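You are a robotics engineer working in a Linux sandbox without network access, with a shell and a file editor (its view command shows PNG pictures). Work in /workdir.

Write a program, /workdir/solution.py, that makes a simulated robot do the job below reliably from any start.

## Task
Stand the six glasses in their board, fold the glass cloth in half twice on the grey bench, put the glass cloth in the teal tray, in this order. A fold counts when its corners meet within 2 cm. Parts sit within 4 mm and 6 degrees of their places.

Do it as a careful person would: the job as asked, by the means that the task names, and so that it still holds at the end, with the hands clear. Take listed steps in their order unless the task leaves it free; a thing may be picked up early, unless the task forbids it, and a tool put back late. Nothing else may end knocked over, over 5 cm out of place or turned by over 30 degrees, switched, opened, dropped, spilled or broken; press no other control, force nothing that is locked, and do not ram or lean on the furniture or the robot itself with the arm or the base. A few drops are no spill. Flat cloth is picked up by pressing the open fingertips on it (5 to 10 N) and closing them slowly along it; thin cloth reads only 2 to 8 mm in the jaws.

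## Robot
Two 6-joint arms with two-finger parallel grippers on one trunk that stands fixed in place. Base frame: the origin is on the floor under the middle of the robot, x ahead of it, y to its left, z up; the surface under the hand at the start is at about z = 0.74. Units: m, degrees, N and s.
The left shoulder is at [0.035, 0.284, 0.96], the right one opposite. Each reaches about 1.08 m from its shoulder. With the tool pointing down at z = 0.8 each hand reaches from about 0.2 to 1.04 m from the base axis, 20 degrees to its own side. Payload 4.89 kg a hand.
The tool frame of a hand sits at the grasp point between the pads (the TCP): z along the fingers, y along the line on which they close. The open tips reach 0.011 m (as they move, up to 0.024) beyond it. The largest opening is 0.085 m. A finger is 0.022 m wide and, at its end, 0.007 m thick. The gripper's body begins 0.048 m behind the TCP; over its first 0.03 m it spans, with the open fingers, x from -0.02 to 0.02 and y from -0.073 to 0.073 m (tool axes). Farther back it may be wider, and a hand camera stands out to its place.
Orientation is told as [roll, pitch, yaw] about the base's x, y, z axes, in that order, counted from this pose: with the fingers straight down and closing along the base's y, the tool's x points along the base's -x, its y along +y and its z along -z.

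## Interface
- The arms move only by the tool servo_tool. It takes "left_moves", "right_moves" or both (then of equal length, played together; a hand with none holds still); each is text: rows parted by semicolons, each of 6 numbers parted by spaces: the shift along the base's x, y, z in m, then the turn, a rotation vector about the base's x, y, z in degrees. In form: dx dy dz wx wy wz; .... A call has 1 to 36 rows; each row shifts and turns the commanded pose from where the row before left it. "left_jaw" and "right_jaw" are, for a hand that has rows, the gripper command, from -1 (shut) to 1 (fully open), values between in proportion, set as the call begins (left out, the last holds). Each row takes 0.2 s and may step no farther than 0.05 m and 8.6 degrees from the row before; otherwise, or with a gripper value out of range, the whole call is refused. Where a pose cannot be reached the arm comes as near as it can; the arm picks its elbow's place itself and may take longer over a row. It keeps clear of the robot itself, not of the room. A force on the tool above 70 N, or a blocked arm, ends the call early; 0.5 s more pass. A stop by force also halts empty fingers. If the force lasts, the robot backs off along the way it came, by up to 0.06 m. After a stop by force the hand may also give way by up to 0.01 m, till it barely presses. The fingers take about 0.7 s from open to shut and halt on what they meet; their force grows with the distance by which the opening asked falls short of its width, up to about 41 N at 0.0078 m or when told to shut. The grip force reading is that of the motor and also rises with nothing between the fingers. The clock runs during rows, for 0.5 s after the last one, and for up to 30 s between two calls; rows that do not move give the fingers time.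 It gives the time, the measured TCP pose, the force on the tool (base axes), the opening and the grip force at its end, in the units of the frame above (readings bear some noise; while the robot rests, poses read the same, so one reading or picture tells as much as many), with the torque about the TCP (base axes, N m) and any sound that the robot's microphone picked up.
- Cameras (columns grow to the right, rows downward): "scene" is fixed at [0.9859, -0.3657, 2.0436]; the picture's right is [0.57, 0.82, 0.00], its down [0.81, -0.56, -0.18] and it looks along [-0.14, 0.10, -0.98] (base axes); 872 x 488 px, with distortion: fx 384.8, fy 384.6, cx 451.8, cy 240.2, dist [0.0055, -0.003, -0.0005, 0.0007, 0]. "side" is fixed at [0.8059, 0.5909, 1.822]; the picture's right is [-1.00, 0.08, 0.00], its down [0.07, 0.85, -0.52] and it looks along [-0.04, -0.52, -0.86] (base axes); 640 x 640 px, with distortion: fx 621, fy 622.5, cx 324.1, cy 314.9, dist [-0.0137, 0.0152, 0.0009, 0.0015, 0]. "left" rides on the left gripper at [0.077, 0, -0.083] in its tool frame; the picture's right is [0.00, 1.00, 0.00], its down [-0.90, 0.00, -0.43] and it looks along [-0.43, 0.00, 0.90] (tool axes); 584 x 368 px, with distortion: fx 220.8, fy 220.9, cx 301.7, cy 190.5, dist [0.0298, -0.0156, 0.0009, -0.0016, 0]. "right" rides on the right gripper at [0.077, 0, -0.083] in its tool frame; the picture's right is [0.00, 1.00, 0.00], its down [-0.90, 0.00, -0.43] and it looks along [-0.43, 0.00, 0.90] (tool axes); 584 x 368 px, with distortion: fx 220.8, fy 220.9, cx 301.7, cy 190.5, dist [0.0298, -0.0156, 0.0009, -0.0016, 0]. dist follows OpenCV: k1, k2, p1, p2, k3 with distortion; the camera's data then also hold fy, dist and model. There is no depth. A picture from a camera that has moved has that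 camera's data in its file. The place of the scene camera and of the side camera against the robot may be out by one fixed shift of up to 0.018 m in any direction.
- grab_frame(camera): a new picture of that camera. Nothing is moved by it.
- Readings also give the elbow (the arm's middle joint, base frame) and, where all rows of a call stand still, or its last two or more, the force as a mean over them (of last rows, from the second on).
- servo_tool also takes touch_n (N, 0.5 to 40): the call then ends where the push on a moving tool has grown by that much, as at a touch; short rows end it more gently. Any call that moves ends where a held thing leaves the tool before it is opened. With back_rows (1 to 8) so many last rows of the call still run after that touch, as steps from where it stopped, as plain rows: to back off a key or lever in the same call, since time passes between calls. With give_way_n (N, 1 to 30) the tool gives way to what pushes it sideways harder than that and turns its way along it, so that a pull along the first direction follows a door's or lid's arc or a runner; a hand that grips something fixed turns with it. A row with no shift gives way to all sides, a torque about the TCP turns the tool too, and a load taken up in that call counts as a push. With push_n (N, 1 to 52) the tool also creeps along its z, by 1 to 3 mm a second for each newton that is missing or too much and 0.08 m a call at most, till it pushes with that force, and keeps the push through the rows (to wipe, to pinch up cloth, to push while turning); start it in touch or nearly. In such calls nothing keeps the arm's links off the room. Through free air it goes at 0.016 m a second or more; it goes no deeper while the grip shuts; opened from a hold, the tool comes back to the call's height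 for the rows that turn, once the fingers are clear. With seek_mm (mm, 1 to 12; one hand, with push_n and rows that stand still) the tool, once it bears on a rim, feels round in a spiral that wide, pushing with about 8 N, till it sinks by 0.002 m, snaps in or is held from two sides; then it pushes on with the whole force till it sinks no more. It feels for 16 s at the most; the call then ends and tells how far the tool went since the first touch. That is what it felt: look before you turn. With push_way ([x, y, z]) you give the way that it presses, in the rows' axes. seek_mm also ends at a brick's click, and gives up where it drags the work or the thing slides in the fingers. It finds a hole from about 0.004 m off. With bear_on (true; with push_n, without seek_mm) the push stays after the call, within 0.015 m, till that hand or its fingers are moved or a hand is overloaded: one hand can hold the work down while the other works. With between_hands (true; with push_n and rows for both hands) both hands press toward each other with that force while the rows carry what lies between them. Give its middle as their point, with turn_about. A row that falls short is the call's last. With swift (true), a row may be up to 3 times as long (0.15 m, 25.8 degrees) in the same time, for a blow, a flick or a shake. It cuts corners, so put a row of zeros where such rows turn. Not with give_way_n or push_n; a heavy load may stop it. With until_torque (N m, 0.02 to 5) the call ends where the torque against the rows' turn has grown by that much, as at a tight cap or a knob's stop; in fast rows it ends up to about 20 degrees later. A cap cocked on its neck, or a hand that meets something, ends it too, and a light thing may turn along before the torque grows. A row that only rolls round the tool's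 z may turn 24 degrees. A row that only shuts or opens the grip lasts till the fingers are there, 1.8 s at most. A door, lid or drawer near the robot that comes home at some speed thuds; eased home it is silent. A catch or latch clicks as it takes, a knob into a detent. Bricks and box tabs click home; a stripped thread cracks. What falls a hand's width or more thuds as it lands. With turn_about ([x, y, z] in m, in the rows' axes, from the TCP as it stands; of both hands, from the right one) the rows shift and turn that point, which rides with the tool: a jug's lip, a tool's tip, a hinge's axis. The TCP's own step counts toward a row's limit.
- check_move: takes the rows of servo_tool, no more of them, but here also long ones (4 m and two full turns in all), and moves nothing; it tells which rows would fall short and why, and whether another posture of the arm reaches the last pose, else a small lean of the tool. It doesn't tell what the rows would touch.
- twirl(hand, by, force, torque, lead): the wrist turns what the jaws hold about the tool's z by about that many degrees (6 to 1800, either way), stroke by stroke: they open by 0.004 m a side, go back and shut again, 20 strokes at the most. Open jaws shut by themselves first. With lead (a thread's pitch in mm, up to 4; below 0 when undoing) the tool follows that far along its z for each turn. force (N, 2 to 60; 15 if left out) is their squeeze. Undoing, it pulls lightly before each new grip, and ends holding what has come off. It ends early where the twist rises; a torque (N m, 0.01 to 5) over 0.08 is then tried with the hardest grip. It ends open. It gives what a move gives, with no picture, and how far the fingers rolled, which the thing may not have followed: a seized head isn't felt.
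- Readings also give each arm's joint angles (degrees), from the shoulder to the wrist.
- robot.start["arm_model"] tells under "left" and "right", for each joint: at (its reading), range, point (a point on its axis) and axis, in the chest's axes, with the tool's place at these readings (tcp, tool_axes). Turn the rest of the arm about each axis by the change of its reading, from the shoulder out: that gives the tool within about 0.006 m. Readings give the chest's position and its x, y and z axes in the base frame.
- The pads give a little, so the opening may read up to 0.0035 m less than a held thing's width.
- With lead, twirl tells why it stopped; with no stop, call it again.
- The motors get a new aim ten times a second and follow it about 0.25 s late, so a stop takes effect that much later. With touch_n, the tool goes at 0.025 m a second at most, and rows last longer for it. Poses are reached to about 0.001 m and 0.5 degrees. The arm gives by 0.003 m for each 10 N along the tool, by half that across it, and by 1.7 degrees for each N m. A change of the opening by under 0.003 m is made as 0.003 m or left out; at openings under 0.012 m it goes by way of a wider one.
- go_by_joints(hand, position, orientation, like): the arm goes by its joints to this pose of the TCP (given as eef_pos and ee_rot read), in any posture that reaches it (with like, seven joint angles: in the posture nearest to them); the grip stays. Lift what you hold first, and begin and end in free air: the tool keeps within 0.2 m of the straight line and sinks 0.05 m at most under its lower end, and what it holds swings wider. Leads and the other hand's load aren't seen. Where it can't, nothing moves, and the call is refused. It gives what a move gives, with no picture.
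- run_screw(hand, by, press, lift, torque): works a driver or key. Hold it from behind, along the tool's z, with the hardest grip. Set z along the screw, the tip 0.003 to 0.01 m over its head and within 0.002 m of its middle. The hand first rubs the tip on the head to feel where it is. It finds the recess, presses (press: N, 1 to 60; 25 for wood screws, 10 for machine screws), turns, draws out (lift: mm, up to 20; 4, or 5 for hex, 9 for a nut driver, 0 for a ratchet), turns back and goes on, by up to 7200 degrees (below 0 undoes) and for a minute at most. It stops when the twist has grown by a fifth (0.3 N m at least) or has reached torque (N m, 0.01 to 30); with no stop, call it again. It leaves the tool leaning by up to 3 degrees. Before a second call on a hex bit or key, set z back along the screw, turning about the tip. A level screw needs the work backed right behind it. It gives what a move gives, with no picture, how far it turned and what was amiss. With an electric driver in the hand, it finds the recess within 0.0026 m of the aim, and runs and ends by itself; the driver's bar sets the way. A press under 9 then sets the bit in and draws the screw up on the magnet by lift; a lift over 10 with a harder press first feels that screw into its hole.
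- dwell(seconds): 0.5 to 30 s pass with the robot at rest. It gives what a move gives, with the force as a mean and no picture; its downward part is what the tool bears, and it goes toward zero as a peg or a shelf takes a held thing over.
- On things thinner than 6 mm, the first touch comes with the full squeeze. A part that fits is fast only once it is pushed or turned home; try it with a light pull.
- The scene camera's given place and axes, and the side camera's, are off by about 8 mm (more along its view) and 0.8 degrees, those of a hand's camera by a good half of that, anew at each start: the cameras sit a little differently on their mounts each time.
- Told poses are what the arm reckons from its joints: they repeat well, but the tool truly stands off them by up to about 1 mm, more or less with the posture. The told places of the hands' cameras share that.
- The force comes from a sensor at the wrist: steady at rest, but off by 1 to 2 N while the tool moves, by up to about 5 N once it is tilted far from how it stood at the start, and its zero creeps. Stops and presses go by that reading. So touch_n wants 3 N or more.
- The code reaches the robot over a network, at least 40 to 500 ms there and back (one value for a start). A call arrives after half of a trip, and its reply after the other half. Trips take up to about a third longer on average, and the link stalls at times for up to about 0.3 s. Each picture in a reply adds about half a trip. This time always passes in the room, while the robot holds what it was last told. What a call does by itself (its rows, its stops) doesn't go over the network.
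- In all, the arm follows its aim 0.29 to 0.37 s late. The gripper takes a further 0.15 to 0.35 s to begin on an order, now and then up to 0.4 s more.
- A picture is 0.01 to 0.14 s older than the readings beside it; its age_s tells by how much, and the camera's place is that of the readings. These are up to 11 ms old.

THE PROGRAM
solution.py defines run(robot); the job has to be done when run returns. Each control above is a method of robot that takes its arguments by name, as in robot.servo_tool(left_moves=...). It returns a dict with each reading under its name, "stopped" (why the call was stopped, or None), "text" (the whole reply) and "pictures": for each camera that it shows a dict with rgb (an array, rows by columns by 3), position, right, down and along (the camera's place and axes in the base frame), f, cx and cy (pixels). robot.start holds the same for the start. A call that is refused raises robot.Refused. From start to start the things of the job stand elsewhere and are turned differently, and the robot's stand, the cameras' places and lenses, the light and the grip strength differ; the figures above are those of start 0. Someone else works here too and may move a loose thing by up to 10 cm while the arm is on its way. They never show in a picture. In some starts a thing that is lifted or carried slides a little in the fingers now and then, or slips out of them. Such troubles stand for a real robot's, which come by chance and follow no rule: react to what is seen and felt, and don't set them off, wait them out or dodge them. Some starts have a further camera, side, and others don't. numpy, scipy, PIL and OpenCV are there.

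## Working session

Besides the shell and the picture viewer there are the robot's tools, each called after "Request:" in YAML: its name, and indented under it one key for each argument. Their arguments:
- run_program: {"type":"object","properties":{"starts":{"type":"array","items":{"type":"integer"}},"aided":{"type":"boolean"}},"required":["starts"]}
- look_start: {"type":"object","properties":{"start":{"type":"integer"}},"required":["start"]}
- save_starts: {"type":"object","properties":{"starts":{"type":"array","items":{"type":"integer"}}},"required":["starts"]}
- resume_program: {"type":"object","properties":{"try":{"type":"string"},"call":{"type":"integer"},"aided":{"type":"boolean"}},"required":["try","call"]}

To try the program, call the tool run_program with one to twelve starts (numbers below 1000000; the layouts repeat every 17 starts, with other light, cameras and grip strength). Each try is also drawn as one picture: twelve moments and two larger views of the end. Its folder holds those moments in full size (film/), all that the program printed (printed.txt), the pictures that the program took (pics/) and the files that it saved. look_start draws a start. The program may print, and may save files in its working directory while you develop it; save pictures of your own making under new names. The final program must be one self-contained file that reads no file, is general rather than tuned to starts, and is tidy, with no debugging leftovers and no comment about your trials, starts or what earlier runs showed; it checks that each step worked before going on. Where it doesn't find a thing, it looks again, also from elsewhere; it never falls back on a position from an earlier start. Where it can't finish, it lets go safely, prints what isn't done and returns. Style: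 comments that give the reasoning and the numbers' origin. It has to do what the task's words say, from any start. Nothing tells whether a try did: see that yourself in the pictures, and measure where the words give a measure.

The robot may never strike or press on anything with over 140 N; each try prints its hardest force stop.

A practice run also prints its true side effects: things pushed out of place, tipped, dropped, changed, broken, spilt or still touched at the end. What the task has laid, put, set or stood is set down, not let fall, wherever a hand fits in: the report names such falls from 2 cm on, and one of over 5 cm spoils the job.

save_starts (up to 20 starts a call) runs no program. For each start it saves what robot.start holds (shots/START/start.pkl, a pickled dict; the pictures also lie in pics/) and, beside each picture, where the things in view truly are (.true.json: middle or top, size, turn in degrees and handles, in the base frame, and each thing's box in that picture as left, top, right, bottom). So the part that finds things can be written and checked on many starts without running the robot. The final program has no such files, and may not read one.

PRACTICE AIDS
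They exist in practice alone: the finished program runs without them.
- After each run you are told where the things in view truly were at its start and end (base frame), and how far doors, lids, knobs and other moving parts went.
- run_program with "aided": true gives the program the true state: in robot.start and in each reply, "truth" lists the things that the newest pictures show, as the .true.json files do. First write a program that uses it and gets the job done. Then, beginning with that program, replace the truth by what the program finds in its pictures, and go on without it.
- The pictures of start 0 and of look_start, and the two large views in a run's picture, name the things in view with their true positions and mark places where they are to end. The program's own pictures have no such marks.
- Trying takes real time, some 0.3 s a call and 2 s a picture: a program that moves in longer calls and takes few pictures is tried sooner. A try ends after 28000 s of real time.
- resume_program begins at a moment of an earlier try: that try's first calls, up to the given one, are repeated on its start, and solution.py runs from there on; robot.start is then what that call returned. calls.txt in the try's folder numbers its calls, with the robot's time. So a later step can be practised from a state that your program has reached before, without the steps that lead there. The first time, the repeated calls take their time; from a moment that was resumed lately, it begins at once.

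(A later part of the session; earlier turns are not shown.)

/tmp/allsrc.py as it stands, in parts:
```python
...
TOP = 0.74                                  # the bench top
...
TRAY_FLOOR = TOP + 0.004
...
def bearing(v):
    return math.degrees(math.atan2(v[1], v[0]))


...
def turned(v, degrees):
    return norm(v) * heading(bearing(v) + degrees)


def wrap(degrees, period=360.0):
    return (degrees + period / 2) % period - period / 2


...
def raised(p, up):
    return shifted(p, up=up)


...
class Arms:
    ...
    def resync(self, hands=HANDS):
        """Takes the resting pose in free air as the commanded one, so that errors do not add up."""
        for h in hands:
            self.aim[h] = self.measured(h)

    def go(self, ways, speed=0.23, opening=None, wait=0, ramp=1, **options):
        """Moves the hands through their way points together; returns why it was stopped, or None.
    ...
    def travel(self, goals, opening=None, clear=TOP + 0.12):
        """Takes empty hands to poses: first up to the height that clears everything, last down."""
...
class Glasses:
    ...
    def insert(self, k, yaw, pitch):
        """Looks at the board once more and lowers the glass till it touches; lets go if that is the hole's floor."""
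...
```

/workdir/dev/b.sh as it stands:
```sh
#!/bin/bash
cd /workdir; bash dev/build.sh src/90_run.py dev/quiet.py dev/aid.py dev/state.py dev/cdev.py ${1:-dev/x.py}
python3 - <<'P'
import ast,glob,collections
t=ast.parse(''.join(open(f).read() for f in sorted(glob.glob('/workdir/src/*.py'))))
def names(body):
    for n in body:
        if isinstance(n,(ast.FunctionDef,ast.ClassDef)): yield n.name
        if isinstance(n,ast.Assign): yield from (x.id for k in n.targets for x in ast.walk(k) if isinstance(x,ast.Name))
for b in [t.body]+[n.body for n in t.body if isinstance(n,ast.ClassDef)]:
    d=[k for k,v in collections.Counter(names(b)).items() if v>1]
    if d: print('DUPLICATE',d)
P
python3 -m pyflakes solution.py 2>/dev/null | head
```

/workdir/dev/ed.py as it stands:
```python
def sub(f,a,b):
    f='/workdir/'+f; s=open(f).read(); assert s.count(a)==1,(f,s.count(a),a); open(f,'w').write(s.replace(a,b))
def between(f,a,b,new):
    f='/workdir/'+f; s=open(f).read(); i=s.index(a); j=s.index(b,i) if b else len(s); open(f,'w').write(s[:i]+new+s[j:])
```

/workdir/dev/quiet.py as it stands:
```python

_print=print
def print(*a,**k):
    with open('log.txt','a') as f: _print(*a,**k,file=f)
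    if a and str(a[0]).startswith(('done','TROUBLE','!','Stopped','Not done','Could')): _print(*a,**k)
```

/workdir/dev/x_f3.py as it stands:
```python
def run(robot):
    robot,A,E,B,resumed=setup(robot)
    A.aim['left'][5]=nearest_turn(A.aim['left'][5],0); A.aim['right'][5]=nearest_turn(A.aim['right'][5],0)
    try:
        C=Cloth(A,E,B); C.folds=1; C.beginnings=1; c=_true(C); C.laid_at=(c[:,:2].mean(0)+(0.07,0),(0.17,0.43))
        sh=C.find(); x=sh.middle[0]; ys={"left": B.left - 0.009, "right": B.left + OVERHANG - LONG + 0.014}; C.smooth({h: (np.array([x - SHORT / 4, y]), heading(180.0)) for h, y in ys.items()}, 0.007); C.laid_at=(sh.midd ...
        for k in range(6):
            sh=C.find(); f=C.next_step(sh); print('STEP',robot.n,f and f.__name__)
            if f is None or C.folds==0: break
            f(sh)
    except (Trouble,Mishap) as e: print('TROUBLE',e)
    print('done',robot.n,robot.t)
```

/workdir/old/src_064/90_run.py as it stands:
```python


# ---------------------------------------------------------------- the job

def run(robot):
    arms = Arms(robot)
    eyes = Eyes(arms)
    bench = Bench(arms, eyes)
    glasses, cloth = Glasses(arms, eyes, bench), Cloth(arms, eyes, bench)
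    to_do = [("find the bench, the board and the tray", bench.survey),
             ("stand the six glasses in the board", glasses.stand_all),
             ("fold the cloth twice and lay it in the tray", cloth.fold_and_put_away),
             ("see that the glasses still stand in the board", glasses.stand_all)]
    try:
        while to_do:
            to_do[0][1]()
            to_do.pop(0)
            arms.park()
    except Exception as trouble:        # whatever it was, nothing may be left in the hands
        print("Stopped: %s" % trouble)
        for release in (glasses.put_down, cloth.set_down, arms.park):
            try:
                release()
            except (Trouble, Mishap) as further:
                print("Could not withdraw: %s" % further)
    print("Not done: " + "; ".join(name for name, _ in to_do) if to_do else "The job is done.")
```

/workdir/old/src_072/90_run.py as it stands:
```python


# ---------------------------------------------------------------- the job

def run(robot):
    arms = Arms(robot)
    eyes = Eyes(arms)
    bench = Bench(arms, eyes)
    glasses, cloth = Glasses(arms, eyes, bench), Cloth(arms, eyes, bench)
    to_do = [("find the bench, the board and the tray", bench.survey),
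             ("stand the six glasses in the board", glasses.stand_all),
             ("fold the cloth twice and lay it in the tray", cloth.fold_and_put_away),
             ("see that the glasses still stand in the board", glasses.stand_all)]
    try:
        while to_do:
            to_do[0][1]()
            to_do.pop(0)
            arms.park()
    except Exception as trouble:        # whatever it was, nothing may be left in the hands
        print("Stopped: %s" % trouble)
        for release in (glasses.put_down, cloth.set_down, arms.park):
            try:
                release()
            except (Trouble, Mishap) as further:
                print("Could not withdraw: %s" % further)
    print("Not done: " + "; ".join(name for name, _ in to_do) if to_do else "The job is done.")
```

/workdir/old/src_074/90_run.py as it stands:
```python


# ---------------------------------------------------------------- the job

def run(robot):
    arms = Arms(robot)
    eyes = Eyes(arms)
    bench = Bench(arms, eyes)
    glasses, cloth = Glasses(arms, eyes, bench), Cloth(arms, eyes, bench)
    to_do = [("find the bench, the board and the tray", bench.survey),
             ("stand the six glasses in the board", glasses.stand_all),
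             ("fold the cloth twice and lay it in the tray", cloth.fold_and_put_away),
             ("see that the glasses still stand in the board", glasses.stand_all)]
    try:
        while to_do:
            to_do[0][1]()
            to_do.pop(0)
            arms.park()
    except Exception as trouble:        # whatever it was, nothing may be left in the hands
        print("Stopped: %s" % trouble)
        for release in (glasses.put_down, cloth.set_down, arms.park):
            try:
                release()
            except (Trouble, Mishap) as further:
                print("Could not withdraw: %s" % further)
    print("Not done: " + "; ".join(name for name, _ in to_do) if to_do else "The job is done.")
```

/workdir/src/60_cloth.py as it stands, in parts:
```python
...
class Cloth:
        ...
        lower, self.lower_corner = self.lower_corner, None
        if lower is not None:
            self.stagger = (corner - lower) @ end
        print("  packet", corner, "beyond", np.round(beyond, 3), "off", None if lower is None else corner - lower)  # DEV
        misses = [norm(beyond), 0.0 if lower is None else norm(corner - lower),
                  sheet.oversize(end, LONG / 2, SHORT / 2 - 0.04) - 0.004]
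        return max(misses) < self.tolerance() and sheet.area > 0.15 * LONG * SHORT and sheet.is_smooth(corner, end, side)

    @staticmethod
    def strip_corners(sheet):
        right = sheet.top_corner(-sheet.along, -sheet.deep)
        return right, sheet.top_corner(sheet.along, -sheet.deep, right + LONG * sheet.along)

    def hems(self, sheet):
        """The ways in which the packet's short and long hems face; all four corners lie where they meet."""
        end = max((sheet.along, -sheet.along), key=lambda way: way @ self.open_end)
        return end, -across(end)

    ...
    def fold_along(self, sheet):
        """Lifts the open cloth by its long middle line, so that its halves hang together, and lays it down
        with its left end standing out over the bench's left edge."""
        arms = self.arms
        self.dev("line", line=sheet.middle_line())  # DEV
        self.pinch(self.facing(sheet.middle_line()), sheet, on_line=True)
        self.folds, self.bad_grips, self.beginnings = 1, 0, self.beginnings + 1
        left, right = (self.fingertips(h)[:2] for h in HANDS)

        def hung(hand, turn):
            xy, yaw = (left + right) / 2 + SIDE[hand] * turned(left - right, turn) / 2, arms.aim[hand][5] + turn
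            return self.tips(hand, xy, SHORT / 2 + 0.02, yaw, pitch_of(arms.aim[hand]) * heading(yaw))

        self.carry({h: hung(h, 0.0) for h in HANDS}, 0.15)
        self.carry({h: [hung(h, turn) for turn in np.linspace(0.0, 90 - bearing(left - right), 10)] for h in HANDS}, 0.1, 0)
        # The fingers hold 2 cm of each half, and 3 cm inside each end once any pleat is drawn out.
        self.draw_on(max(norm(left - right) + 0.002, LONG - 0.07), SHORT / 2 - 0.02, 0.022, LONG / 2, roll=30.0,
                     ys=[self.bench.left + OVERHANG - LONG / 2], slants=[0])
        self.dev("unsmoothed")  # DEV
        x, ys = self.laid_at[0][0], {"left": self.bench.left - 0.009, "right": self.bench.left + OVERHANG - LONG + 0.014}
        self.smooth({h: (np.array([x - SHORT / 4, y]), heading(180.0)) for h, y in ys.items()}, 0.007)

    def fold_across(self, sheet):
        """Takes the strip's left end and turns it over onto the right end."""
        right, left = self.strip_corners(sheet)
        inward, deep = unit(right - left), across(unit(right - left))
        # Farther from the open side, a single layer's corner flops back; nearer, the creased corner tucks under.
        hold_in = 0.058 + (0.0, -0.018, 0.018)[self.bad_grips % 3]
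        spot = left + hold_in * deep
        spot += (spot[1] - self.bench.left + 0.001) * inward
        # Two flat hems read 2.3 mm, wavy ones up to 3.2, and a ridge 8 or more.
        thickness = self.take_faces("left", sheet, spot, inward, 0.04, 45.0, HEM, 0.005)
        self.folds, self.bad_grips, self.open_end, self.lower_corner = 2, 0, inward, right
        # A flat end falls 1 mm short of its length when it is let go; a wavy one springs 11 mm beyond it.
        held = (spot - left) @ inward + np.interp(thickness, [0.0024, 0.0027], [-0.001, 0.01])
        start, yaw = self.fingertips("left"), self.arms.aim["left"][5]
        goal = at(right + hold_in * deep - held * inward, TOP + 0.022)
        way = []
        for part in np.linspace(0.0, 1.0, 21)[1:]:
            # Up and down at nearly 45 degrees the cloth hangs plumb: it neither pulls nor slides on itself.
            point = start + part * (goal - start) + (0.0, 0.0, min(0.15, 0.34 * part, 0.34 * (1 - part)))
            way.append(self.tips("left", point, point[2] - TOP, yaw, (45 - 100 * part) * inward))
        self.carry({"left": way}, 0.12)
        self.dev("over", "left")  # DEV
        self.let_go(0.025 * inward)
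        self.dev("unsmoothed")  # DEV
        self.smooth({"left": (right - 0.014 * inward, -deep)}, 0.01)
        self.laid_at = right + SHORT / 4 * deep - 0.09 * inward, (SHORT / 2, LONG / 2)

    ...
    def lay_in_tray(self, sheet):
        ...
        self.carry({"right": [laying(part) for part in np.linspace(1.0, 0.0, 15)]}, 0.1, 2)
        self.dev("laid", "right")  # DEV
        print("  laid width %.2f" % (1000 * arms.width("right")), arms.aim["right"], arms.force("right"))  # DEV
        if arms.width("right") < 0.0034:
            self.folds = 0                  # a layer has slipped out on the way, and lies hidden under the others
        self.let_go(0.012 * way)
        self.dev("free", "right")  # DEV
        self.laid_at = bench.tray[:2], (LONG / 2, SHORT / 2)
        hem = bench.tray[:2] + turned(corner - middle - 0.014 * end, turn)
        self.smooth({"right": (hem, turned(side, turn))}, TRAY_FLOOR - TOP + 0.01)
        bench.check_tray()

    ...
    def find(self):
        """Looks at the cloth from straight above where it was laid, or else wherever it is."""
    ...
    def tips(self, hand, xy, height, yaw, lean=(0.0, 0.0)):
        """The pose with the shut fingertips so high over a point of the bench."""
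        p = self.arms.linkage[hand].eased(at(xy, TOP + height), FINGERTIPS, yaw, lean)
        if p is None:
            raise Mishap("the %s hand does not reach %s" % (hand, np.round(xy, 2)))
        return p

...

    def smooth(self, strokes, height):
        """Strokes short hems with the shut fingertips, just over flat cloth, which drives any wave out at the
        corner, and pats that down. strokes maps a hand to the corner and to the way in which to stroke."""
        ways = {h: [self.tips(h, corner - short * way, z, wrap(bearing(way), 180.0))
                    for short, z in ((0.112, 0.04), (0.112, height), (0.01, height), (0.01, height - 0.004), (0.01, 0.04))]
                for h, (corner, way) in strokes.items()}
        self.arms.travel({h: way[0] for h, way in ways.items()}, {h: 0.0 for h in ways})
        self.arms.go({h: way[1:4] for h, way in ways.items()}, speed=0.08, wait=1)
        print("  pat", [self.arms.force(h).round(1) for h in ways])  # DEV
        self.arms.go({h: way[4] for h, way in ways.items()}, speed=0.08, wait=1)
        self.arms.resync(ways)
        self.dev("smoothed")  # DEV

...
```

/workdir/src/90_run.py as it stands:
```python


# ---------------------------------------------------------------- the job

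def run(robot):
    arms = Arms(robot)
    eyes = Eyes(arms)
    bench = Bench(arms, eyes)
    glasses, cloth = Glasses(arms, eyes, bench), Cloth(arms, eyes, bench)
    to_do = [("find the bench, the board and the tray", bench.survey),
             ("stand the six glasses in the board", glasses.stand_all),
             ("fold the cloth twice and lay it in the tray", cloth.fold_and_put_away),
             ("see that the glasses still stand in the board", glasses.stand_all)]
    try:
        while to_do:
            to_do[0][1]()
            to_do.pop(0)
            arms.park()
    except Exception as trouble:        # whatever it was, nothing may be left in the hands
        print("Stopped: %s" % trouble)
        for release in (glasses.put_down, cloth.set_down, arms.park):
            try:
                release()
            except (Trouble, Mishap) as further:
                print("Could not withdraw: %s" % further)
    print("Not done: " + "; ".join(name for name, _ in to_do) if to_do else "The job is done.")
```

```bash
cd /workdir; cat dev/x.py; python3 - <<'P'
import sys; sys.path.insert(0,'dev')
from ed import *
f='src/60_cloth.py'
between(f,'        self.dev("unsmoothed")  # DEV\n        x, ys = self.laid_at','\n    def fold_across','')
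sub(f,'''        self.dev("unsmoothed")  # DEV
        self.smooth({"left": (right - 0.014 * inward, -deep)}, 0.01)
''','''        self.dev("unpatted")  # DEV
        self.pat("left", right + 0.012 * (deep - inward), yaw)
''')
sub(f,'''        hem = bench.tray[:2] + turned(corner - middle - 0.014 * end, turn)
        self.smooth({"right": (hem, turned(side, turn))}, TRAY_FLOOR - TOP + 0.01)
''','''        self.pat("right", goal + turned(corner - 0.012 * (end + side) - middle - ahead, turn), wrap(bearing(end) + turn, 180.0))
''')
between(f,'    def smooth(self','    @staticmethod\n    def facing','''    def pat(self, hand, spot, yaw):
        """Presses the packet's corners flat with the shut fingertips, as the upper ones tend to stand up."""
        arms, down = self.arms, self.tips(hand, spot, 0.0, yaw)
        arms.travel({hand: raised(down, 0.05)}, {hand: 0.0})
        arms.go({hand: raised(down, 0.022)}, speed=0.08, wait=1)
        arms.go({hand: down}, ramp=0, touch_n=5)
        arms.go({hand: raised(down, 0.05)}, speed=0.06, wait=1)
        arms.resync([hand])
        self.dev("patted")  # DEV

''')
between('dev/x_f3.py',"        sh=C.find(); x=","        for k in",'')
P
cat dev/x_f3.py | head -8; bash dev/b.sh dev/x_f3.py; timeout 300 python3 dev/mock3.py 0 2>&1 | tail -5
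```

```text
_sa=Glasses.stand_all
def _sa2(self): _sa(self); print('GLASSES',self.arms.robot.n)
Glasses.stand_all=_sa2
_run=run
def run(robot):
    r=Spy(robot); _run(r); print('done',r.n,r.t)
def run(robot):
    robot,A,E,B,resumed=setup(robot)
    A.aim['left'][5]=nearest_turn(A.aim['left'][5],0); A.aim['right'][5]=nearest_turn(A.aim['right'][5],0)
    try:
        C=Cloth(A,E,B); C.folds=1; C.beginnings=1; c=_true(C); C.laid_at=(c[:,:2].mean(0)+(0.07,0),(0.17,0.43))
        for k in range(6):
            sh=C.find(); f=C.next_step(sh); print('STEP',robot.n,f and f.__name__)
            if f is None or C.folds==0: break
12 edge 0.43 [0.527 0.257] fold_across slide_out [-0.  0.  0.] lay_in_tray [   0.65   -0.49    0.78   44.63  -11.13 -104.  ] None 
13 edge 0.43 [0.527 0.407] fold_across slide_out [-0. -0.  0.] lay_in_tray [   0.71   -0.33    0.78   31.37  -33.64 -137.  ] None 
14 edge 0.48 [0.577 0.357] fold_across slide_out [-0.  0.  0.] lay_in_tray [   0.73   -0.41    0.78   36.25  -28.32 -128.  ] None 
15 edge 0.58 [0.677 0.457] fold_across slide_out [-0. -0.  0.] lay_in_tray [   0.76   -0.2     0.78   34.18  -30.78 -132.  ] None 
16 edge 0.53 [0.627 0.257] fold_across slide_out [-0. -0. -0.] lay_in_tray [   0.64   -0.42    0.78   37.68  -26.38 -125.  ] None 
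```

Request:
resume_program:
  try: "064_start88"
  call: 242
  aided: true

```text
start 88: the program ran to its end; ended at 624 s after 82 calls; force stops 0; side effects: none; picture: runs/076_start88/film.png
truly, at the start (base frame, m): tasting board middle [0.916, 0.388, 0.75], turned 165.0 degrees; tasting glass middle [0.629, 0.261, 0.77], turned -47.0 degrees; tasting glass middle [0.908, 0.244, 0.77], turned 74.0 degrees; tasting glass middle [0.832, 0.11, 0.77], turned -156.0 degrees; tasting glass middle [0.706, 0.118, 0.77], turned -37.0 degrees; tasting glass middle [0.707, 0.328, 0.77], turned 107.0 degrees; tasting glass middle [0.69, 0.443, 0.77], turned 165.0 degrees; glass cloth middle [0.832, -0.083, 0.76], its own corners [[0.799, 0.018, 0.756], [0.896, -0.015, 0.742], [0.862, -0.078, 0.783], [0.759, -0.196, 0.742]], 27% lying open; grey bench top [0.88, -0.05, 0.74], turned -90.0 degrees; linen tray top [0.854, -0.368, 0.744], turned -69.0 degrees; teal tray middle [0.854, -0.368, 0.752], turned -69.0 degrees
truly, at the end (base frame, m): tasting board middle [0.916, 0.388, 0.75], turned 165.0 degrees; tasting glass middle [0.863, 0.436, 0.776], turned -47.0 degrees; tasting glass middle [0.986, 0.404, 0.776], turned 74.0 degrees; tasting glass middle [0.909, 0.358, 0.776], turned -156.0 degrees; tasting glass middle [0.847, 0.373, 0.776], turned -37.0 degrees; tasting glass middle [0.97, 0.341, 0.776], turned 107.0 degrees; tasting glass middle [0.924, 0.419, 0.776], turned 165.0 degrees; glass cloth middle [0.856, -0.368, 0.751], its own corners [[0.732, -0.344, 0.745], [0.735, -0.34, 0.747], [0.731, -0.343, 0.748], [0.74, -0.337, 0.75]], 25% lying open; grey bench top [0.88, -0.05, 0.74], turned -90.0 degrees; linen tray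 top [0.854, -0.368, 0.744], turned -69.0 degrees; teal tray middle [0.854, -0.368, 0.752], turned -69.0 degrees
done 82 623.6
```

```bash
cd /workdir; d=$(ls -d runs/076*); sed -E 's/ t=[0-9]+ real=[0-9]+//; s/ +/ /g' $d/log.txt | cut -c1-170 | head -70
```

```text
[7] found gaps [-1 4 3]@[0.547 0.136] [2 4 6]@[0.546 0.569] open 0.5 top 0.751 
 strip [0.5428 0.1404] [0.5426 0.5734] 0.433 overhang 0.024
 oversize [-1 -1 -3 -3 -3 -3 -3 -3 -3 -4 -4 -4 -3]
 stray 0.15 dark 0.04
STEP 7 fold_across
[13] under gaps [-1 4 3]@[0.547 0.136] [1 3 5]@[0.547 0.569] open 0.5 top 0.751 
[16] risen gaps [-1 4 3]@[0.547 0.136] [2 2 2]@[0.55 0.57] open 0.5 top 0.763 
 faces 2.40 mm [0.6006 0.5324 0.7567]
[19] shut gaps [-1 4 3]@[0.547 0.136] [-2 5 10]@[0.556 0.562] open 0.49 top 0.779 
[21] over x[-2 -3 0 5] y[-7 -2 -6 15] z[-21 -18 12 27] 3D 53 2D 23 at [0.549 0.142 0.762] open 0.26 top 0.789 
[24] unpatted x[ 1 -1 1 -1] y[-1 3 -6 4] z[-5 -1 1 5] 3D 11 2D 10 at [0.546 0.137 0.746] open 0.26 top 0.757 
[29] patted x[ 1 -1 1 -1] y[-2 3 -6 4] z[-4 -1 0 4] 3D 11 2D 10 at [0.546 0.137 0.745] open 0.26 top 0.757 
[32] found x[ 1 -1 1 -1] y[-2 3 -6 4] z[-4 -1 0 4] 3D 11 2D 10 at [0.546 0.137 0.745] open 0.26 top 0.757 
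 packet [0.5474 0.1355] beyond [0.002 0. ] off [ 0.0047 -0.0048]
 oversize [-3 -1 -3 -4 -4 -4 -4 -4 -4 -4 -4 -6 -6]
 stray 0.11 dark 0.05
 to push 0.034
STEP 32 slide_out
 pushed 0.0318 of 0.0344, to go 0.0135
 pushed 0.0426 of 0.0344, to go 0.0020
 pushed 0.0442 of 0.0344, to go -0.0005
[45] slid x[ 6 -2 -1 -3] y[-2 4 -7 5] z[-9 1 3 7] 3D 19 2D 11 at [0.511 0.148 0.736] open 0.26 top 0.756 
[48] found x[ 6 -2 -1 -3] y[-2 4 -7 5] z[-9 1 3 7] 3D 19 2D 11 at [0.511 0.148 0.736] open 0.26 top 0.756 
 packet [0.5129 0.1446] beyond [0.002 0. ] off None
 oversize [-4 -4 -4 -4 -4 -6 -6 -4 -6 -6 -6 -6 -8]
 stray 0.10 dark 0.06
 to push -0.000
STEP 48 lay_in_tray
 tray [-0. -0. 0.0172] 0.9936305732484076
[57] under x[ 6 -2 -1 -3] y[-2 4 -7 5] z[-9 1 3 7] 3D 19 2D 11 at [0.511 0.148 0.736] open 0.26 top 0.756 
[60] risen x[ 2 -2 0 -2] y[ 1 4 -7 2] z[-3 -2 3 1] 3D 12 2D 11 at [0.513 0.154 0.763] open 0.26 top 0.766 
 faces 4.10 mm [0.5339 0.1876 0.7614]
[63] shut x[ 1 -2 1 0] y[ 4 3 -7 1] z[-4 -1 5 2] 3D 14 2D 11 at [0.524 0.164 0.78 ] open 0.25 top 0.784 
[67] hung x[ 1 1 -4 1] y[ 2 4 -5 -1] z[-5 -1 6 1] 3D 14 2D 10 at [ 1.008 -0.428 1.029] open 0.09 top 1.035 
[69] laid x[ 4 2 -5 1] y[ 1 4 -5 -1] z[-5 -1 5 1] 3D 15 2D 11 at [ 0.75 -0.342 0.788] open 0.24 top 0.793 
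 laid width 4.10 [ 0.7563 -0.3389 0.7827 44.6535 -11.0482 -103.897 ] [ 0.71 -0.61 0.92]
[72] free x[-2 0 -4 5] y[-3 1 -2 4] z[-5 -1 2 2] 3D 12 2D 11 at [ 0.735 -0.342 0.75 ] open 0.25 top 0.771 
[77] patted x[-2 1 -3 6] y[-3 1 -2 4] z[-3 -1 0 2] 3D 12 2D 11 at [ 0.734 -0.341 0.748] open 0.25 top 0.77 
 tray [ 0. 0.0002 -0.0094] 0.9869281045751634
[82] found x[-2 1 -3 6] y[-3 1 -2 4] z[-3 -1 0 2] 3D 12 2D 11 at [ 0.734 -0.341 0.748] open 0.25 top 0.77 
 packet [ 0.7346 -0.3419] beyond [0.002 0. ] off None
 oversize [ -1 -1 -2 -4 -5 -4 -3 -4 -5 -6 -7 -8 -11]
 stray 0.13 dark 0.06
STEP 82 None
done 82 623.6
```

```bash
cd /workdir; rm -rf old/src_077; cp -r src old/src_077; bash dev/b.sh
```

```text
(no output)
```

Request:
run_program:
  starts: [137,139,140,142,144,145,146,147,149,150,151,152]
  aided: true

```text
start 137: the program ran to its end; ended at 1139 s after 580 calls; force stops 0; side effects: none; picture: runs/077_start137/film.png
truly, at the start (base frame, m): tasting board middle [0.835, 0.023, 0.75], turned -95.0 degrees; tasting glass middle [0.5, 0.268, 0.77], turned -143.0 degrees; tasting glass middle [0.587, 0.037, 0.77], turned 98.0 degrees; tasting glass middle [0.764, 0.247, 0.77], turned 125.0 degrees; tasting glass middle [0.544, 0.368, 0.77], turned 25.0 degrees; tasting glass middle [0.661, 0.151, 0.77], turned 177.0 degrees; tasting glass middle [0.784, 0.344, 0.77], turned 136.0 degrees; glass cloth middle [0.636, -0.231, 0.761], its own corners [[0.627, -0.133, 0.755], [0.708, -0.169, 0.742], [0.681, -0.213, 0.808], [0.557, -0.341, 0.741]], 24% lying open; grey bench top [0.78, -0.15, 0.74], turned -90.0 degrees; linen tray top [0.743, -0.47, 0.744], turned -89.0 degrees; teal tray middle [0.743, -0.47, 0.752], turned -89.0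 degrees
truly, at the end (base frame, m): tasting board middle [0.835, 0.023, 0.75], turned -95.0 degrees; tasting glass middle [0.797, -0.038, 0.776], turned -147.0 degrees; tasting glass middle [0.809, 0.089, 0.776], turned -20.0 degrees; tasting glass middle [0.867, 0.019, 0.776], turned 125.0 degrees; tasting glass middle [0.803, 0.026, 0.776], turned 25.0 degrees; tasting glass middle [0.862, -0.044, 0.776], turned 176.0 degrees; tasting glass middle [0.873, 0.083, 0.776], turned 136.0 degrees; glass cloth middle [0.743, -0.473, 0.749], its own corners [[0.642, -0.394, 0.747], [0.645, -0.393, 0.748], [0.639, -0.401, 0.757], [0.649, -0.403, 0.755]], 25% lying open; grey bench top [0.78, -0.15, 0.74], turned -90.0 degrees; linen tray top [0.743, -0.47, 0.744], turned -89.0 degrees
!mishap stopped in row 5 (left hand): the held thing left the tool; 
!mishap the overhang was badly taken
!anew from 2
!final [[0.642, -0.394, 0.747], [0.645, -0.393, 0.748], [0.639, -0.401, 0.757], [0.649, -0.403, 0.755]] 14
done 580 1139.3

start 139: the program ran to its end; ended at 589 s after 330 calls; force stops 0; side effects: none; picture: runs/077_start139/film.png
truly, at the start (base frame, m): tasting board middle [0.916, 0.388, 0.75], turned 165.0 degrees; tasting glass middle [0.629, 0.261, 0.77], turned -47.0 degrees; tasting glass middle [0.908, 0.243, 0.77], turned 74.0 degrees; tasting glass middle [0.833, 0.11, 0.77], turned -156.0 degrees; tasting glass middle [0.706, 0.118, 0.77], turned -37.0 degrees; tasting glass middle [0.708, 0.327, 0.77], turned 107.0 degrees; tasting glass middle [0.69, 0.443, 0.77], turned 165.0 degrees; glass cloth middle [0.832, -0.084, 0.76], its own corners [[0.799, 0.018, 0.756], [0.896, -0.015, 0.742], [0.862, -0.078, 0.783],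 [0.759, -0.196, 0.742]], 27% lying open; grey bench top [0.88, -0.05, 0.74], turned -90.0 degrees; linen tray top [0.853, -0.368, 0.744], turned -69.0 degrees
truly, at the end (base frame, m): tasting board middle [0.917, 0.389, 0.75], turned 165.0 degrees; tasting glass middle [0.865, 0.436, 0.776], turned -48.0 degrees; tasting glass middle [0.987, 0.404, 0.776], turned 74.0 degrees; tasting glass middle [0.91, 0.358, 0.776], turned -156.0 degrees; tasting glass middle [0.848, 0.375, 0.776], turned -35.0 degrees; tasting glass middle [0.971, 0.341, 0.776], turned 107.0 degrees; tasting glass middle [0.926, 0.42, 0.776], turned 165.0 degrees; glass cloth middle [0.845, -0.369, 0.75], its own corners [[0.723, -0.334, 0.745], [0.728, -0.331, 0.749], [0.732, -0.336, 0.755], [0.736, -0.338, 0.755]], 26% lying open; grey bench top [0.88, -0.05, 0.74], turned -90.0 degrees; linen tray top [0.853, -0.368, 0.744], turned -69.0 degrees
!final [[0.723, -0.334, 0.745], [0.728, -0.331, 0.749], [0.732, -0.336, 0.755], [0.736, -0.338, 0.755]] 17
done 330 588.8

start 140: the program ran to its end; ended at 565 s after 310 calls; force stops 0; side effects: none; picture: runs/077_start140/film.png
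truly, at the start (base frame, m): tasting board middle [0.838, 0.306, 0.75], turned -98.0 degrees; tasting glass middle [0.585, 0.304, 0.77], turned 46.0 degrees; tasting glass middle [0.591, 0.197, 0.77], turned -105.0 degrees; tasting glass middle [0.646, 0.047, 0.77], turned -151.0 degrees; tasting glass middle [0.681, 0.407, 0.77], turned 93.0 degrees; tasting glass middle [0.683, 0.308, 0.77], turned -146.0 degrees; tasting glass middle [0.69, 0.129, 0.77], turned 54.0 degrees; glass cloth middle [0.743, -0.12, 0.761], its own corners [[0.756, -0.016, 0.757], [0.821, -0.086, 0.742], [0.796, -0.139, 0.777], [0.582, -0.183, 0.742]], 27% lying open; grey bench top [0.88, -0.05, 0.74], turned -90.0 degrees; linen tray top [0.811, -0.441, 0.744], turned -73.0 degrees
truly, at the end (base frame, m): tasting board middle [0.838, 0.306, 0.75], turned -98.0 degrees; tasting glass middle [0.807, 0.31, 0.776], turned 46.0 degrees; tasting glass middle [0.798, 0.248, 0.776], turned -105.0 degrees; tasting glass middle [0.816, 0.373, 0.776], turned -151.0 degrees; tasting glass middle [0.879, 0.364, 0.776], turned 93.0 degrees; tasting glass middle [0.87, 0.301, 0.776], turned -147.0 degrees; tasting glass middle [0.861, 0.238, 0.776], turned 54.0 degrees; glass cloth middle [0.806, -0.45, 0.747], its own corners [[0.687, -0.405, 0.747], [0.692, -0.402, 0.747], [0.694, -0.41, 0.754], [0.684, -0.416, 0.754]], 26% lying open; grey bench top [0.88, -0.05, 0.74], turned -90.0 degrees; linen tray top [0.811, -0.441, 0.744], turned -73.0 degrees
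!final [[0.687, -0.405, 0.747], [0.692, -0.402, 0.747], [0.694, -0.41, 0.754], [0.684, -0.416, 0.754]] 18
done 310 564.7

start 142: the program ran to its end; ended at 491 s after 290 calls; force stops 0; side effects: none; picture: runs/077_start142/film.png
truly, at the start (base frame, m): tasting board middle [0.811, 0.241, 0.75], turned 75.0 degrees; tasting glass middle [0.653, 0.187, 0.77], turned -9.0 degrees; tasting glass middle [0.509, 0.193, 0.77], turned 164.0 degrees; tasting glass middle [0.494, 0.325, 0.77], turned -158.0 degrees; tasting glass middle [0.538, 0.423, 0.77], turned 93.0 degrees; tasting glass middle [0.619, 0.421, 0.77], turned 130.0 degrees; tasting glass middle [0.665, 0.047, 0.77], turned -128.0 degrees; glass cloth middle [0.655, -0.153, 0.76], its own corners [[0.635, -0.05, 0.754], [0.726, -0.095, 0.742], [0.684, -0.134, 0.787], [0.541, -0.268, 0.749]], 26% lying open; grey bench top [0.78, -0.1, 0.74], turned -90.0 degrees; linen tray top [0.651, -0.414, 0.744], turned -103.0 degrees; teal tray middle [0.651, -0.414, 0.752], turned -103.0 degrees
truly, at the end (base frame, m): tasting board middle [0.811, 0.241, 0.75], turned 75.0 degrees; tasting glass middle [0.843, 0.234, 0.776], turned -9.0 degrees; tasting glass middle [0.781, 0.25, 0.776], turned 163.0 degrees; tasting glass middle [0.765, 0.188, 0.776], turned -158.0 degrees; tasting glass middle [0.798, 0.311, 0.776], turned 93.0 degrees; tasting glass middle [0.859, 0.294, 0.776], turned 130.0 degrees; tasting glass middle [0.826, 0.171, 0.776], turned -128.0 degrees; glass cloth middle [0.652, -0.416, 0.749], its own corners [[0.57, -0.323, 0.749], [0.568, -0.323, 0.747], [0.572, -0.322, 0.746], [0.573, -0.321, 0.745]], 26% lying open; grey bench top [0.78, -0.1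, 0.74], turned -90.0 degrees; linen tray top [0.65, -0.415, 0.744], turned -103.0 degrees; teal tray middle [0.65, -0.415, 0.752], turned -103.0 degrees
!final [[0.57, -0.323, 0.749], [0.568, -0.323, 0.747], [0.572, -0.322, 0.746], [0.573, -0.321, 0.745]] 6
done 290 490.5

start 144: the program ran to its end; ended at 752 s after 367 calls; force stops 0; side effects: none; picture: runs/077_start144/film.png
truly, at the start (base frame, m): tasting board middle [1.088, 0.204, 0.75], turned 81.0 degrees; tasting glass middle [0.725, 0.057, 0.77], turned 22.0 degrees; tasting glass middle [0.771, 0.211, 0.77], turned -41.0 degrees; tasting glass middle [0.94, 0.311, 0.77], turned -54.0 degrees; tasting glass middle [0.709, 0.341, 0.77], turned 93.0 degrees; tasting glass middle [0.847, 0.316, 0.77], turned -154.0 degrees; tasting glass middle [0.667, 0.15, 0.77], turned 0.0 degrees; glass cloth middle [0.778, -0.061, 0.76], its own corners [[0.795, 0.048, 0.744], [0.844, -0.031, 0.741], [0.831, -0.075, 0.784], [0.607, -0.096, 0.741]], 26% lying open; grey bench top [0.93, -0.05, 0.74], turned -90.0 degrees; linen tray top [0.819, -0.345, 0.744], turned -91.0 degrees
truly, at the end (base frame, m): tasting board middle [1.056, 0.211, 0.75], turned 81.0 degrees; tasting glass middle [1.025, 0.215, 0.776], turned 22.0 degrees; tasting glass middle [1.089, 0.206, 0.776], turned -41.0 degrees; tasting glass middle [1.099, 0.268, 0.776], turned -57.0 degrees; tasting glass middle [1.035, 0.278, 0.776], turned 93.0 degrees; tasting glass middle [1.079, 0.142, 0.776], turned -94.0 degrees; tasting glass middle [1.017, 0.152, 0.776], turned 0.0 degrees; glass cloth middle [0.817, -0.347, 0.747], its own corners [[0.711, -0.278, 0.75], [0.716, -0.278, 0.752], [0.716, -0.271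, 0.747], [0.718, -0.271, 0.748]], 26% lying open; grey bench top [0.93, -0.05, 0.74], turned -90.0 degrees; linen tray top [0.819, -0.345, 0.744], turned -91.0 degrees
!final [[0.711, -0.278, 0.75], [0.716, -0.278, 0.752], [0.716, -0.271, 0.747], [0.718, -0.271, 0.748]] 10
done 367 751.5

start 145: the program ran to its end; ended at 1161 s after 495 calls; force stops 0; side effects: none; picture: runs/077_start145/film.png
truly, at the start (base frame, m): tasting board middle [0.954, 0.17, 0.75], turned -10.0 degrees; tasting glass middle [0.629, -0.028, 0.77], turned -60.0 degrees; tasting glass middle [0.565, 0.27, 0.77], turned -62.0 degrees; tasting glass middle [0.796, 0.238, 0.77], turned -148.0 degrees; tasting glass middle [0.644, 0.319, 0.77], turned 99.0 degrees; tasting glass middle [0.625, 0.057, 0.77], turned -147.0 degrees; tasting glass middle [0.765, 0.096, 0.77], turned 74.0 degrees; glass cloth middle [0.71, -0.119, 0.759], its own corners [[0.714, -0.016, 0.759], [0.785, -0.084, 0.742], [0.727, -0.115, 0.787], [0.61, -0.21, 0.741]], 26% lying open; grey bench top [0.83, -0.15, 0.74], turned -90.0 degrees; linen tray top [0.798, -0.503, 0.744], turned -67.0 degrees; teal tray middle [0.798, -0.503, 0.752], turned -67.0 degrees
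truly, at the end (base frame, m): tasting board middle [0.954, 0.17, 0.75], turned -10.0 degrees; tasting glass middle [0.887, 0.149, 0.776], turned -60.0 degrees; tasting glass middle [0.897, 0.211, 0.776], turned -62.0 degrees; tasting glass middle [1.023, 0.189, 0.776], turned -145.0 degrees; tasting glass middle [0.96, 0.2, 0.776], turned 99.0 degrees; tasting glass middle [0.949, 0.138, 0.776], turned -142.0 degrees; tasting glass middle [1.012, 0.127, 0.776], turned 74.0 degrees; glass cloth middle [0.796, -0.503, 0.751], its own corners [[0.668, -0.487, 0.745], [0.672, -0.481, 0.747], [0.675, -0.484, 0.754], [0.68, -0.481, 0.753]], 25% lying open; grey bench top [0.83, -0.15, 0.74], turned -90.0 degrees; linen tray top [0.798, -0.503, 0.744], turned -67.0 degrees
!final [[0.668, -0.487, 0.745], [0.672, -0.481, 0.747], [0.675, -0.484, 0.754], [0.68, -0.481, 0.753]] 16
done 495 1161.0

start 146: the program ran to its end; ended at 626 s after 368 calls; force stops 0; side effects: none; picture: runs/077_start146/film.png
truly, at the start (base frame, m): tasting board middle [0.841, 0.12, 0.75], turned -93.0 degrees; tasting glass middle [0.48, 0.275, 0.77], turned -144.0 degrees; tasting glass middle [0.577, -0.047, 0.77], turned -52.0 degrees; tasting glass middle [0.57, 0.278, 0.77], turned 70.0 degrees; tasting glass middle [0.692, 0.268, 0.77], turned -98.0 degrees; tasting glass middle [0.517, 0.067, 0.77], turned -159.0 degrees; tasting glass middle [0.667, 0.094, 0.77], turned -168.0 degrees; glass cloth middle [0.625, -0.151, 0.76], its own corners [[0.619, -0.05, 0.751], [0.695, -0.106, 0.742], [0.664, -0.147, 0.794], [0.468, -0.236, 0.741]], 26% lying open; grey bench top [0.78, -0.15, 0.74], turned -90.0 degrees; linen tray top [0.643, -0.548, 0.744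], turned -81.0 degrees; teal tray middle [0.643, -0.548, 0.752], turned -81.0 degrees
truly, at the end (base frame, m): tasting board middle [0.841, 0.12, 0.75], turned -93.0 degrees; tasting glass middle [0.813, 0.185, 0.776], turned -144.0 degrees; tasting glass middle [0.807, 0.058, 0.776], turned -52.0 degrees; tasting glass middle [0.877, 0.183, 0.776], turned 70.0 degrees; tasting glass middle [0.873, 0.118, 0.776], turned -98.0 degrees; tasting glass middle [0.811, 0.121, 0.776], turned -159.0 degrees; tasting glass middle [0.871, 0.055, 0.776], turned -169.0 degrees; glass cloth middle [0.643, -0.549, 0.748], its own corners [[0.532, -0.501, 0.753], [0.531, -0.496, 0.751], [0.529, -0.495, 0.749], [0.531, -0.492, 0.747]], 26% lying open; grey bench top [0.78, -0.15, 0.74], turned -90.0 degrees; linen tray top [0.643, -0.548, 0.744], turned -81.0 degrees; teal tray middle [0.643, -0.548, 0.752], turned -81.0 degrees
!final [[0.532, -0.501, 0.753], [0.531, -0.496, 0.751], [0.529, -0.495, 0.749], [0.531, -0.492, 0.747]] 11
done 368 626.2

start 147: the program ran to its end; ended at 716 s after 377 calls; force stops 0; side effects: none; picture: runs/077_start147/film.png
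truly, at the start (base frame, m): tasting board middle [0.918, 0.196, 0.75], turned 166.0 degrees; tasting glass middle [0.876, 0.495, 0.77], turned 108.0 degrees; tasting glass middle [0.693, 0.308, 0.77], turned -154.0 degrees; tasting glass middle [0.68, 0.193, 0.77], turned 78.0 degrees; tasting glass middle [0.696, 0.404, 0.77], turned 50.0 degrees; tasting glass middle [0.615, 0.529, 0.77], turned -95.0 degrees; tasting glass middle [0.917, 0.394, 0.77], turned -169.0 degrees; glass cloth middle [0.772, -0.035, 0.761], its own corners [[0.76, 0.072, 0.75], [0.822, 0.009, 0.741], [0.804, -0.022, 0.783], [0.684, -0.133, 0.741]], 24% lying open; grey bench top [0.88, 0.0, 0.74], turned -90.0 degrees; linen tray top [0.749, -0.398, 0.744], turned -99.0 degrees; teal tray middle [0.749, -0.398, 0.752], turned -99.0 degrees
truly, at the end (base frame, m): tasting board middle [0.918, 0.196, 0.75], turned 166.0 degrees; tasting glass middle [0.988, 0.212, 0.776], turned 108.0 degrees; tasting glass middle [0.925, 0.228, 0.776], turned -154.0 degrees; tasting glass middle [0.91, 0.165, 0.776], turned 79.0 degrees; tasting glass middle [0.848, 0.18, 0.776], turned 50.0 degrees; tasting glass middle [0.863, 0.243, 0.776], turned -95.0 degrees; tasting glass middle [0.973, 0.149, 0.776], turned -169.0 degrees; glass cloth middle [0.753, -0.399, 0.75], its own corners [[0.654, -0.323, 0.745], [0.659, -0.318, 0.747], [0.658, -0.32, 0.749], [0.665, -0.319, 0.749]], 24% lying open; grey bench top [0.88, 0.0, 0.74], turned -90.0 degrees; linen tray top [0.749, -0.398, 0.744], turned -99.0 degrees
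!final [[0.654, -0.323, 0.745], [0.659, -0.318, 0.747], [0.658, -0.32, 0.749], [0.665, -0.319, 0.749]] 12
done 377 716.4

start 149: the program ran to its end; ended at 690 s after 330 calls; force stops 0; side effects: none; picture: runs/077_start149/film.png
truly, at the start (base frame, m): tasting board middle [0.737, 0.31, 0.75], turned -180.0 degrees; tasting glass middle [0.53, 0.127, 0.77], turned 22.0 degrees; tasting glass middle [0.524, 0.303, 0.77], turned 49.0 degrees; tasting glass middle [0.538, 0.222, 0.77], turned -60.0 degrees; tasting glass middle [0.586, 0.404, 0.77], turned -4.0 degrees; tasting glass middle [0.487, 0.446, 0.77], turned 46.0 degrees; tasting glass middle [0.633, 0.189, 0.77], turned 57.0 degrees; glass cloth middle [0.656, 0.014, 0.76], its own corners [[0.661, 0.115, 0.752], [0.726, 0.056, 0.742], [0.669, 0.001, 0.787], [0.541, -0.053, 0.743]], 26% lying open; grey bench top [0.78, 0.0, 0.74], turned -90.0 degrees; linen tray top [0.773, -0.403, 0.744], turned -102.0 degrees; teal tray middle [0.773, -0.403, 0.752], turned -102.0 degrees
truly, at the end (base frame, m): tasting board middle [0.737, 0.31, 0.75], turned -180.0 degrees; tasting glass middle [0.674, 0.278, 0.776], turned 22.0 degrees; tasting glass middle [0.737, 0.342, 0.776], turned 49.0 degrees; tasting glass middle [0.737, 0.278, 0.776], turned -60.0 degrees; tasting glass middle [0.801, 0.342, 0.776], turned -4.0 degrees; tasting glass middle [0.673, 0.342, 0.776], turned 46.0 degrees; tasting glass middle [0.801, 0.278, 0.776], turned 57.0 degrees; glass cloth middle [0.775, -0.402, 0.75], its own corners [[0.676, -0.321, 0.748], [0.684, -0.321, 0.75], [0.681, -0.318, 0.745], [0.681, -0.319, 0.747]], 25% lying open; grey bench top [0.78, 0.0, 0.74], turned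 -90.0 degrees; linen tray top [0.773, -0.403, 0.744], turned -102.0 degrees
!final [[0.676, -0.321, 0.748], [0.684, -0.321, 0.75], [0.681, -0.318, 0.745], [0.681, -0.319, 0.747]] 8
done 330 690.1

start 150: the program ran to its end; ended at 609 s after 329 calls; force stops 0; side effects: none; picture: runs/077_start150/film.png
truly, at the start (base frame, m): tasting board middle [0.876, 0.12, 0.75], turned -65.0 degrees; tasting glass middle [0.539, 0.299, 0.77], turned 95.0 degrees; tasting glass middle [0.644, 0.114, 0.77], turned -9.0 degrees; tasting glass middle [0.553, 0.135, 0.77], turned -4.0 degrees; tasting glass middle [0.574, 0.4, 0.77], turned 80.0 degrees; tasting glass middle [0.672, 0.49, 0.77], turned -162.0 degrees; tasting glass middle [0.715, 0.344, 0.77], turned -92.0 degrees; glass cloth middle [0.735, -0.101, 0.76], its own corners [[0.751, 0.001, 0.75], [0.813, -0.079, 0.742], [0.763, -0.105, 0.784], [0.615, -0.157, 0.741]], 25% lying open; grey bench top [0.83, -0.05, 0.74], turned -90.0 degrees; linen tray top [0.805, -0.475, 0.744], turned -93.0 degrees
truly, at the end (base frame, m): tasting board middle [0.876, 0.12, 0.75], turned -65.0 degrees; tasting glass middle [0.847, 0.107, 0.776], turned 95.0 degrees; tasting glass middle [0.932, 0.077, 0.776], turned -10.0 degrees; tasting glass middle [0.874, 0.049, 0.776], turned -4.0 degrees; tasting glass middle [0.82, 0.165, 0.776], turned 81.0 degrees; tasting glass middle [0.878, 0.192, 0.776], turned -162.0 degrees; tasting glass middle [0.905, 0.134, 0.776], turned -92.0 degrees; glass cloth middle [0.803, -0.471, 0.75], its own corners [[0.697, -0.401, 0.752], [0.707, -0.402, 0.753], [0.7, -0.4, 0.745], [0.701, -0.398, 0.748]], 25% lying open; grey bench top [0.83, -0.05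, 0.74], turned -90.0 degrees; linen tray top [0.805, -0.475, 0.744], turned -93.0 degrees
!final [[0.697, -0.401, 0.752], [0.707, -0.402, 0.753], [0.7, -0.4, 0.745], [0.701, -0.398, 0.748]] 11
done 329 608.9

start 151: the program ran to its end; ended at 991 s after 457 calls; force stops 0; side effects: none; picture: runs/077_start151/film.png
truly, at the start (base frame, m): tasting board middle [1.043, 0.325, 0.75], turned -11.0 degrees; tasting glass middle [0.814, 0.331, 0.77], turned -97.0 degrees; tasting glass middle [0.658, 0.196, 0.77], turned 71.0 degrees; tasting glass middle [0.811, 0.542, 0.77], turned -35.0 degrees; tasting glass middle [0.723, 0.519, 0.77], turned 46.0 degrees; tasting glass middle [0.86, 0.452, 0.77], turned -24.0 degrees; tasting glass middle [0.705, 0.29, 0.77], turned -51.0 degrees; glass cloth middle [0.78, -0.032, 0.76], its own corners [[0.812, 0.062, 0.747], [0.846, -0.014, 0.741], [0.829, -0.044, 0.756], [0.61, -0.091, 0.741]], 27% lying open; grey bench top [0.93, 0.05, 0.74], turned -90.0 degrees; linen tray top [0.838, -0.274, 0.744], turned -97.0 degrees; teal tray middle [0.838, -0.274, 0.752], turned -97.0 degrees
truly, at the end (base frame, m): tasting board middle [1.043, 0.325, 0.75], turned -11.0 degrees; tasting glass middle [1.1, 0.281, 0.776], turned -97.0 degrees; tasting glass middle [0.975, 0.306, 0.776], turned 71.0 degrees; tasting glass middle [1.049, 0.356, 0.776], turned -36.0 degrees; tasting glass middle [0.986, 0.368, 0.776], turned 46.0 degrees; tasting glass middle [1.113, 0.344, 0.776], turned -24.0 degrees; tasting glass middle [1.037, 0.294, 0.776], turned -51.0 degrees; glass cloth middle [0.744, 0.082, 0.759], its own corners [[0.719, 0.079, 0.741], [0.73, -0.012, 0.759], [0.822, 0.173,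 0.747], [0.815, 0.11, 0.741]], 22% lying open; grey bench top [0.93, 0.05, 0.74], turned -90.0 degrees; linen tray top [0.838, -0.274, 0.744], turned -97.0 degrees
!mishap the overhang was badly taken
!anew from 2
!mishap the right hand does not reach [0.67 0.35]
!mishap the right hand does not reach [0.78 0.24]
Stopped: out of dev time
Not done: fold the cloth twice and lay it in the tray; see that the glasses still stand in the board
done 457 991.2

start 152: the program ran to its end; ended at 601 s after 328 calls; force stops 0; side effects: none; picture: runs/077_start152/film.png
truly, at the start (base frame, m): tasting board middle [0.9, 0.047, 0.75], turned 78.0 degrees; tasting glass middle [0.579, 0.269, 0.77], turned 174.0 degrees; tasting glass middle [0.637, 0.183, 0.77], turned 113.0 degrees; tasting glass middle [0.689, 0.097, 0.77], turned -173.0 degrees; tasting glass middle [0.887, 0.327, 0.77], turned 121.0 degrees; tasting glass middle [0.767, 0.125, 0.77], turned 70.0 degrees; tasting glass middle [0.651, -0.058, 0.77], turned 99.0 degrees; glass cloth middle [0.686, -0.209, 0.762], its own corners [[0.662, -0.109, 0.753], [0.755, -0.137, 0.742], [0.72, -0.196, 0.793], [0.596, -0.318, 0.741]], 25% lying open; grey bench top [0.88, -0.15, 0.74], turned -90.0 degrees; linen tray top [0.724, -0.484, 0.744], turned -90.0 degrees; teal tray middle [0.724, -0.484, 0.752], turned -90.0 degrees
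truly, at the end (base frame, m): tasting board middle [0.9, 0.047, 0.75], turned 78.0 degrees; tasting glass middle [0.883, 0.117, 0.776], turned 174.0 degrees; tasting glass middle [0.87, 0.055, 0.776], turned 113.0 degrees; tasting glass middle [0.932, 0.042, 0.776], turned -172.0 degrees; tasting glass middle [0.946, 0.103, 0.776], turned 121.0 degrees; tasting glass middle [0.917, -0.021, 0.776], turned 71.0 degrees; tasting glass middle [0.856, -0.008, 0.776], turned 99.0 degrees; glass cloth middle [0.72, -0.486, 0.75], its own corners [[0.622, -0.415, 0.758], [0.623, -0.407, 0.75], [0.627, -0.406, 0.747], [0.638, -0.409, 0.745]], 25% lying open; grey bench top [0.88, -0.15, 0.74], turned -90.0 degrees; linen tray top [0.724, -0.484, 0.744], turned -90.0 degrees; teal tray middle [0.724, -0.484, 0.752], turned -90.0 degrees
!final [[0.622, -0.415, 0.758], [0.623, -0.407, 0.75], [0.627, -0.406, 0.747], [0.638, -0.409, 0.745]] 21
done 328 601.2
```

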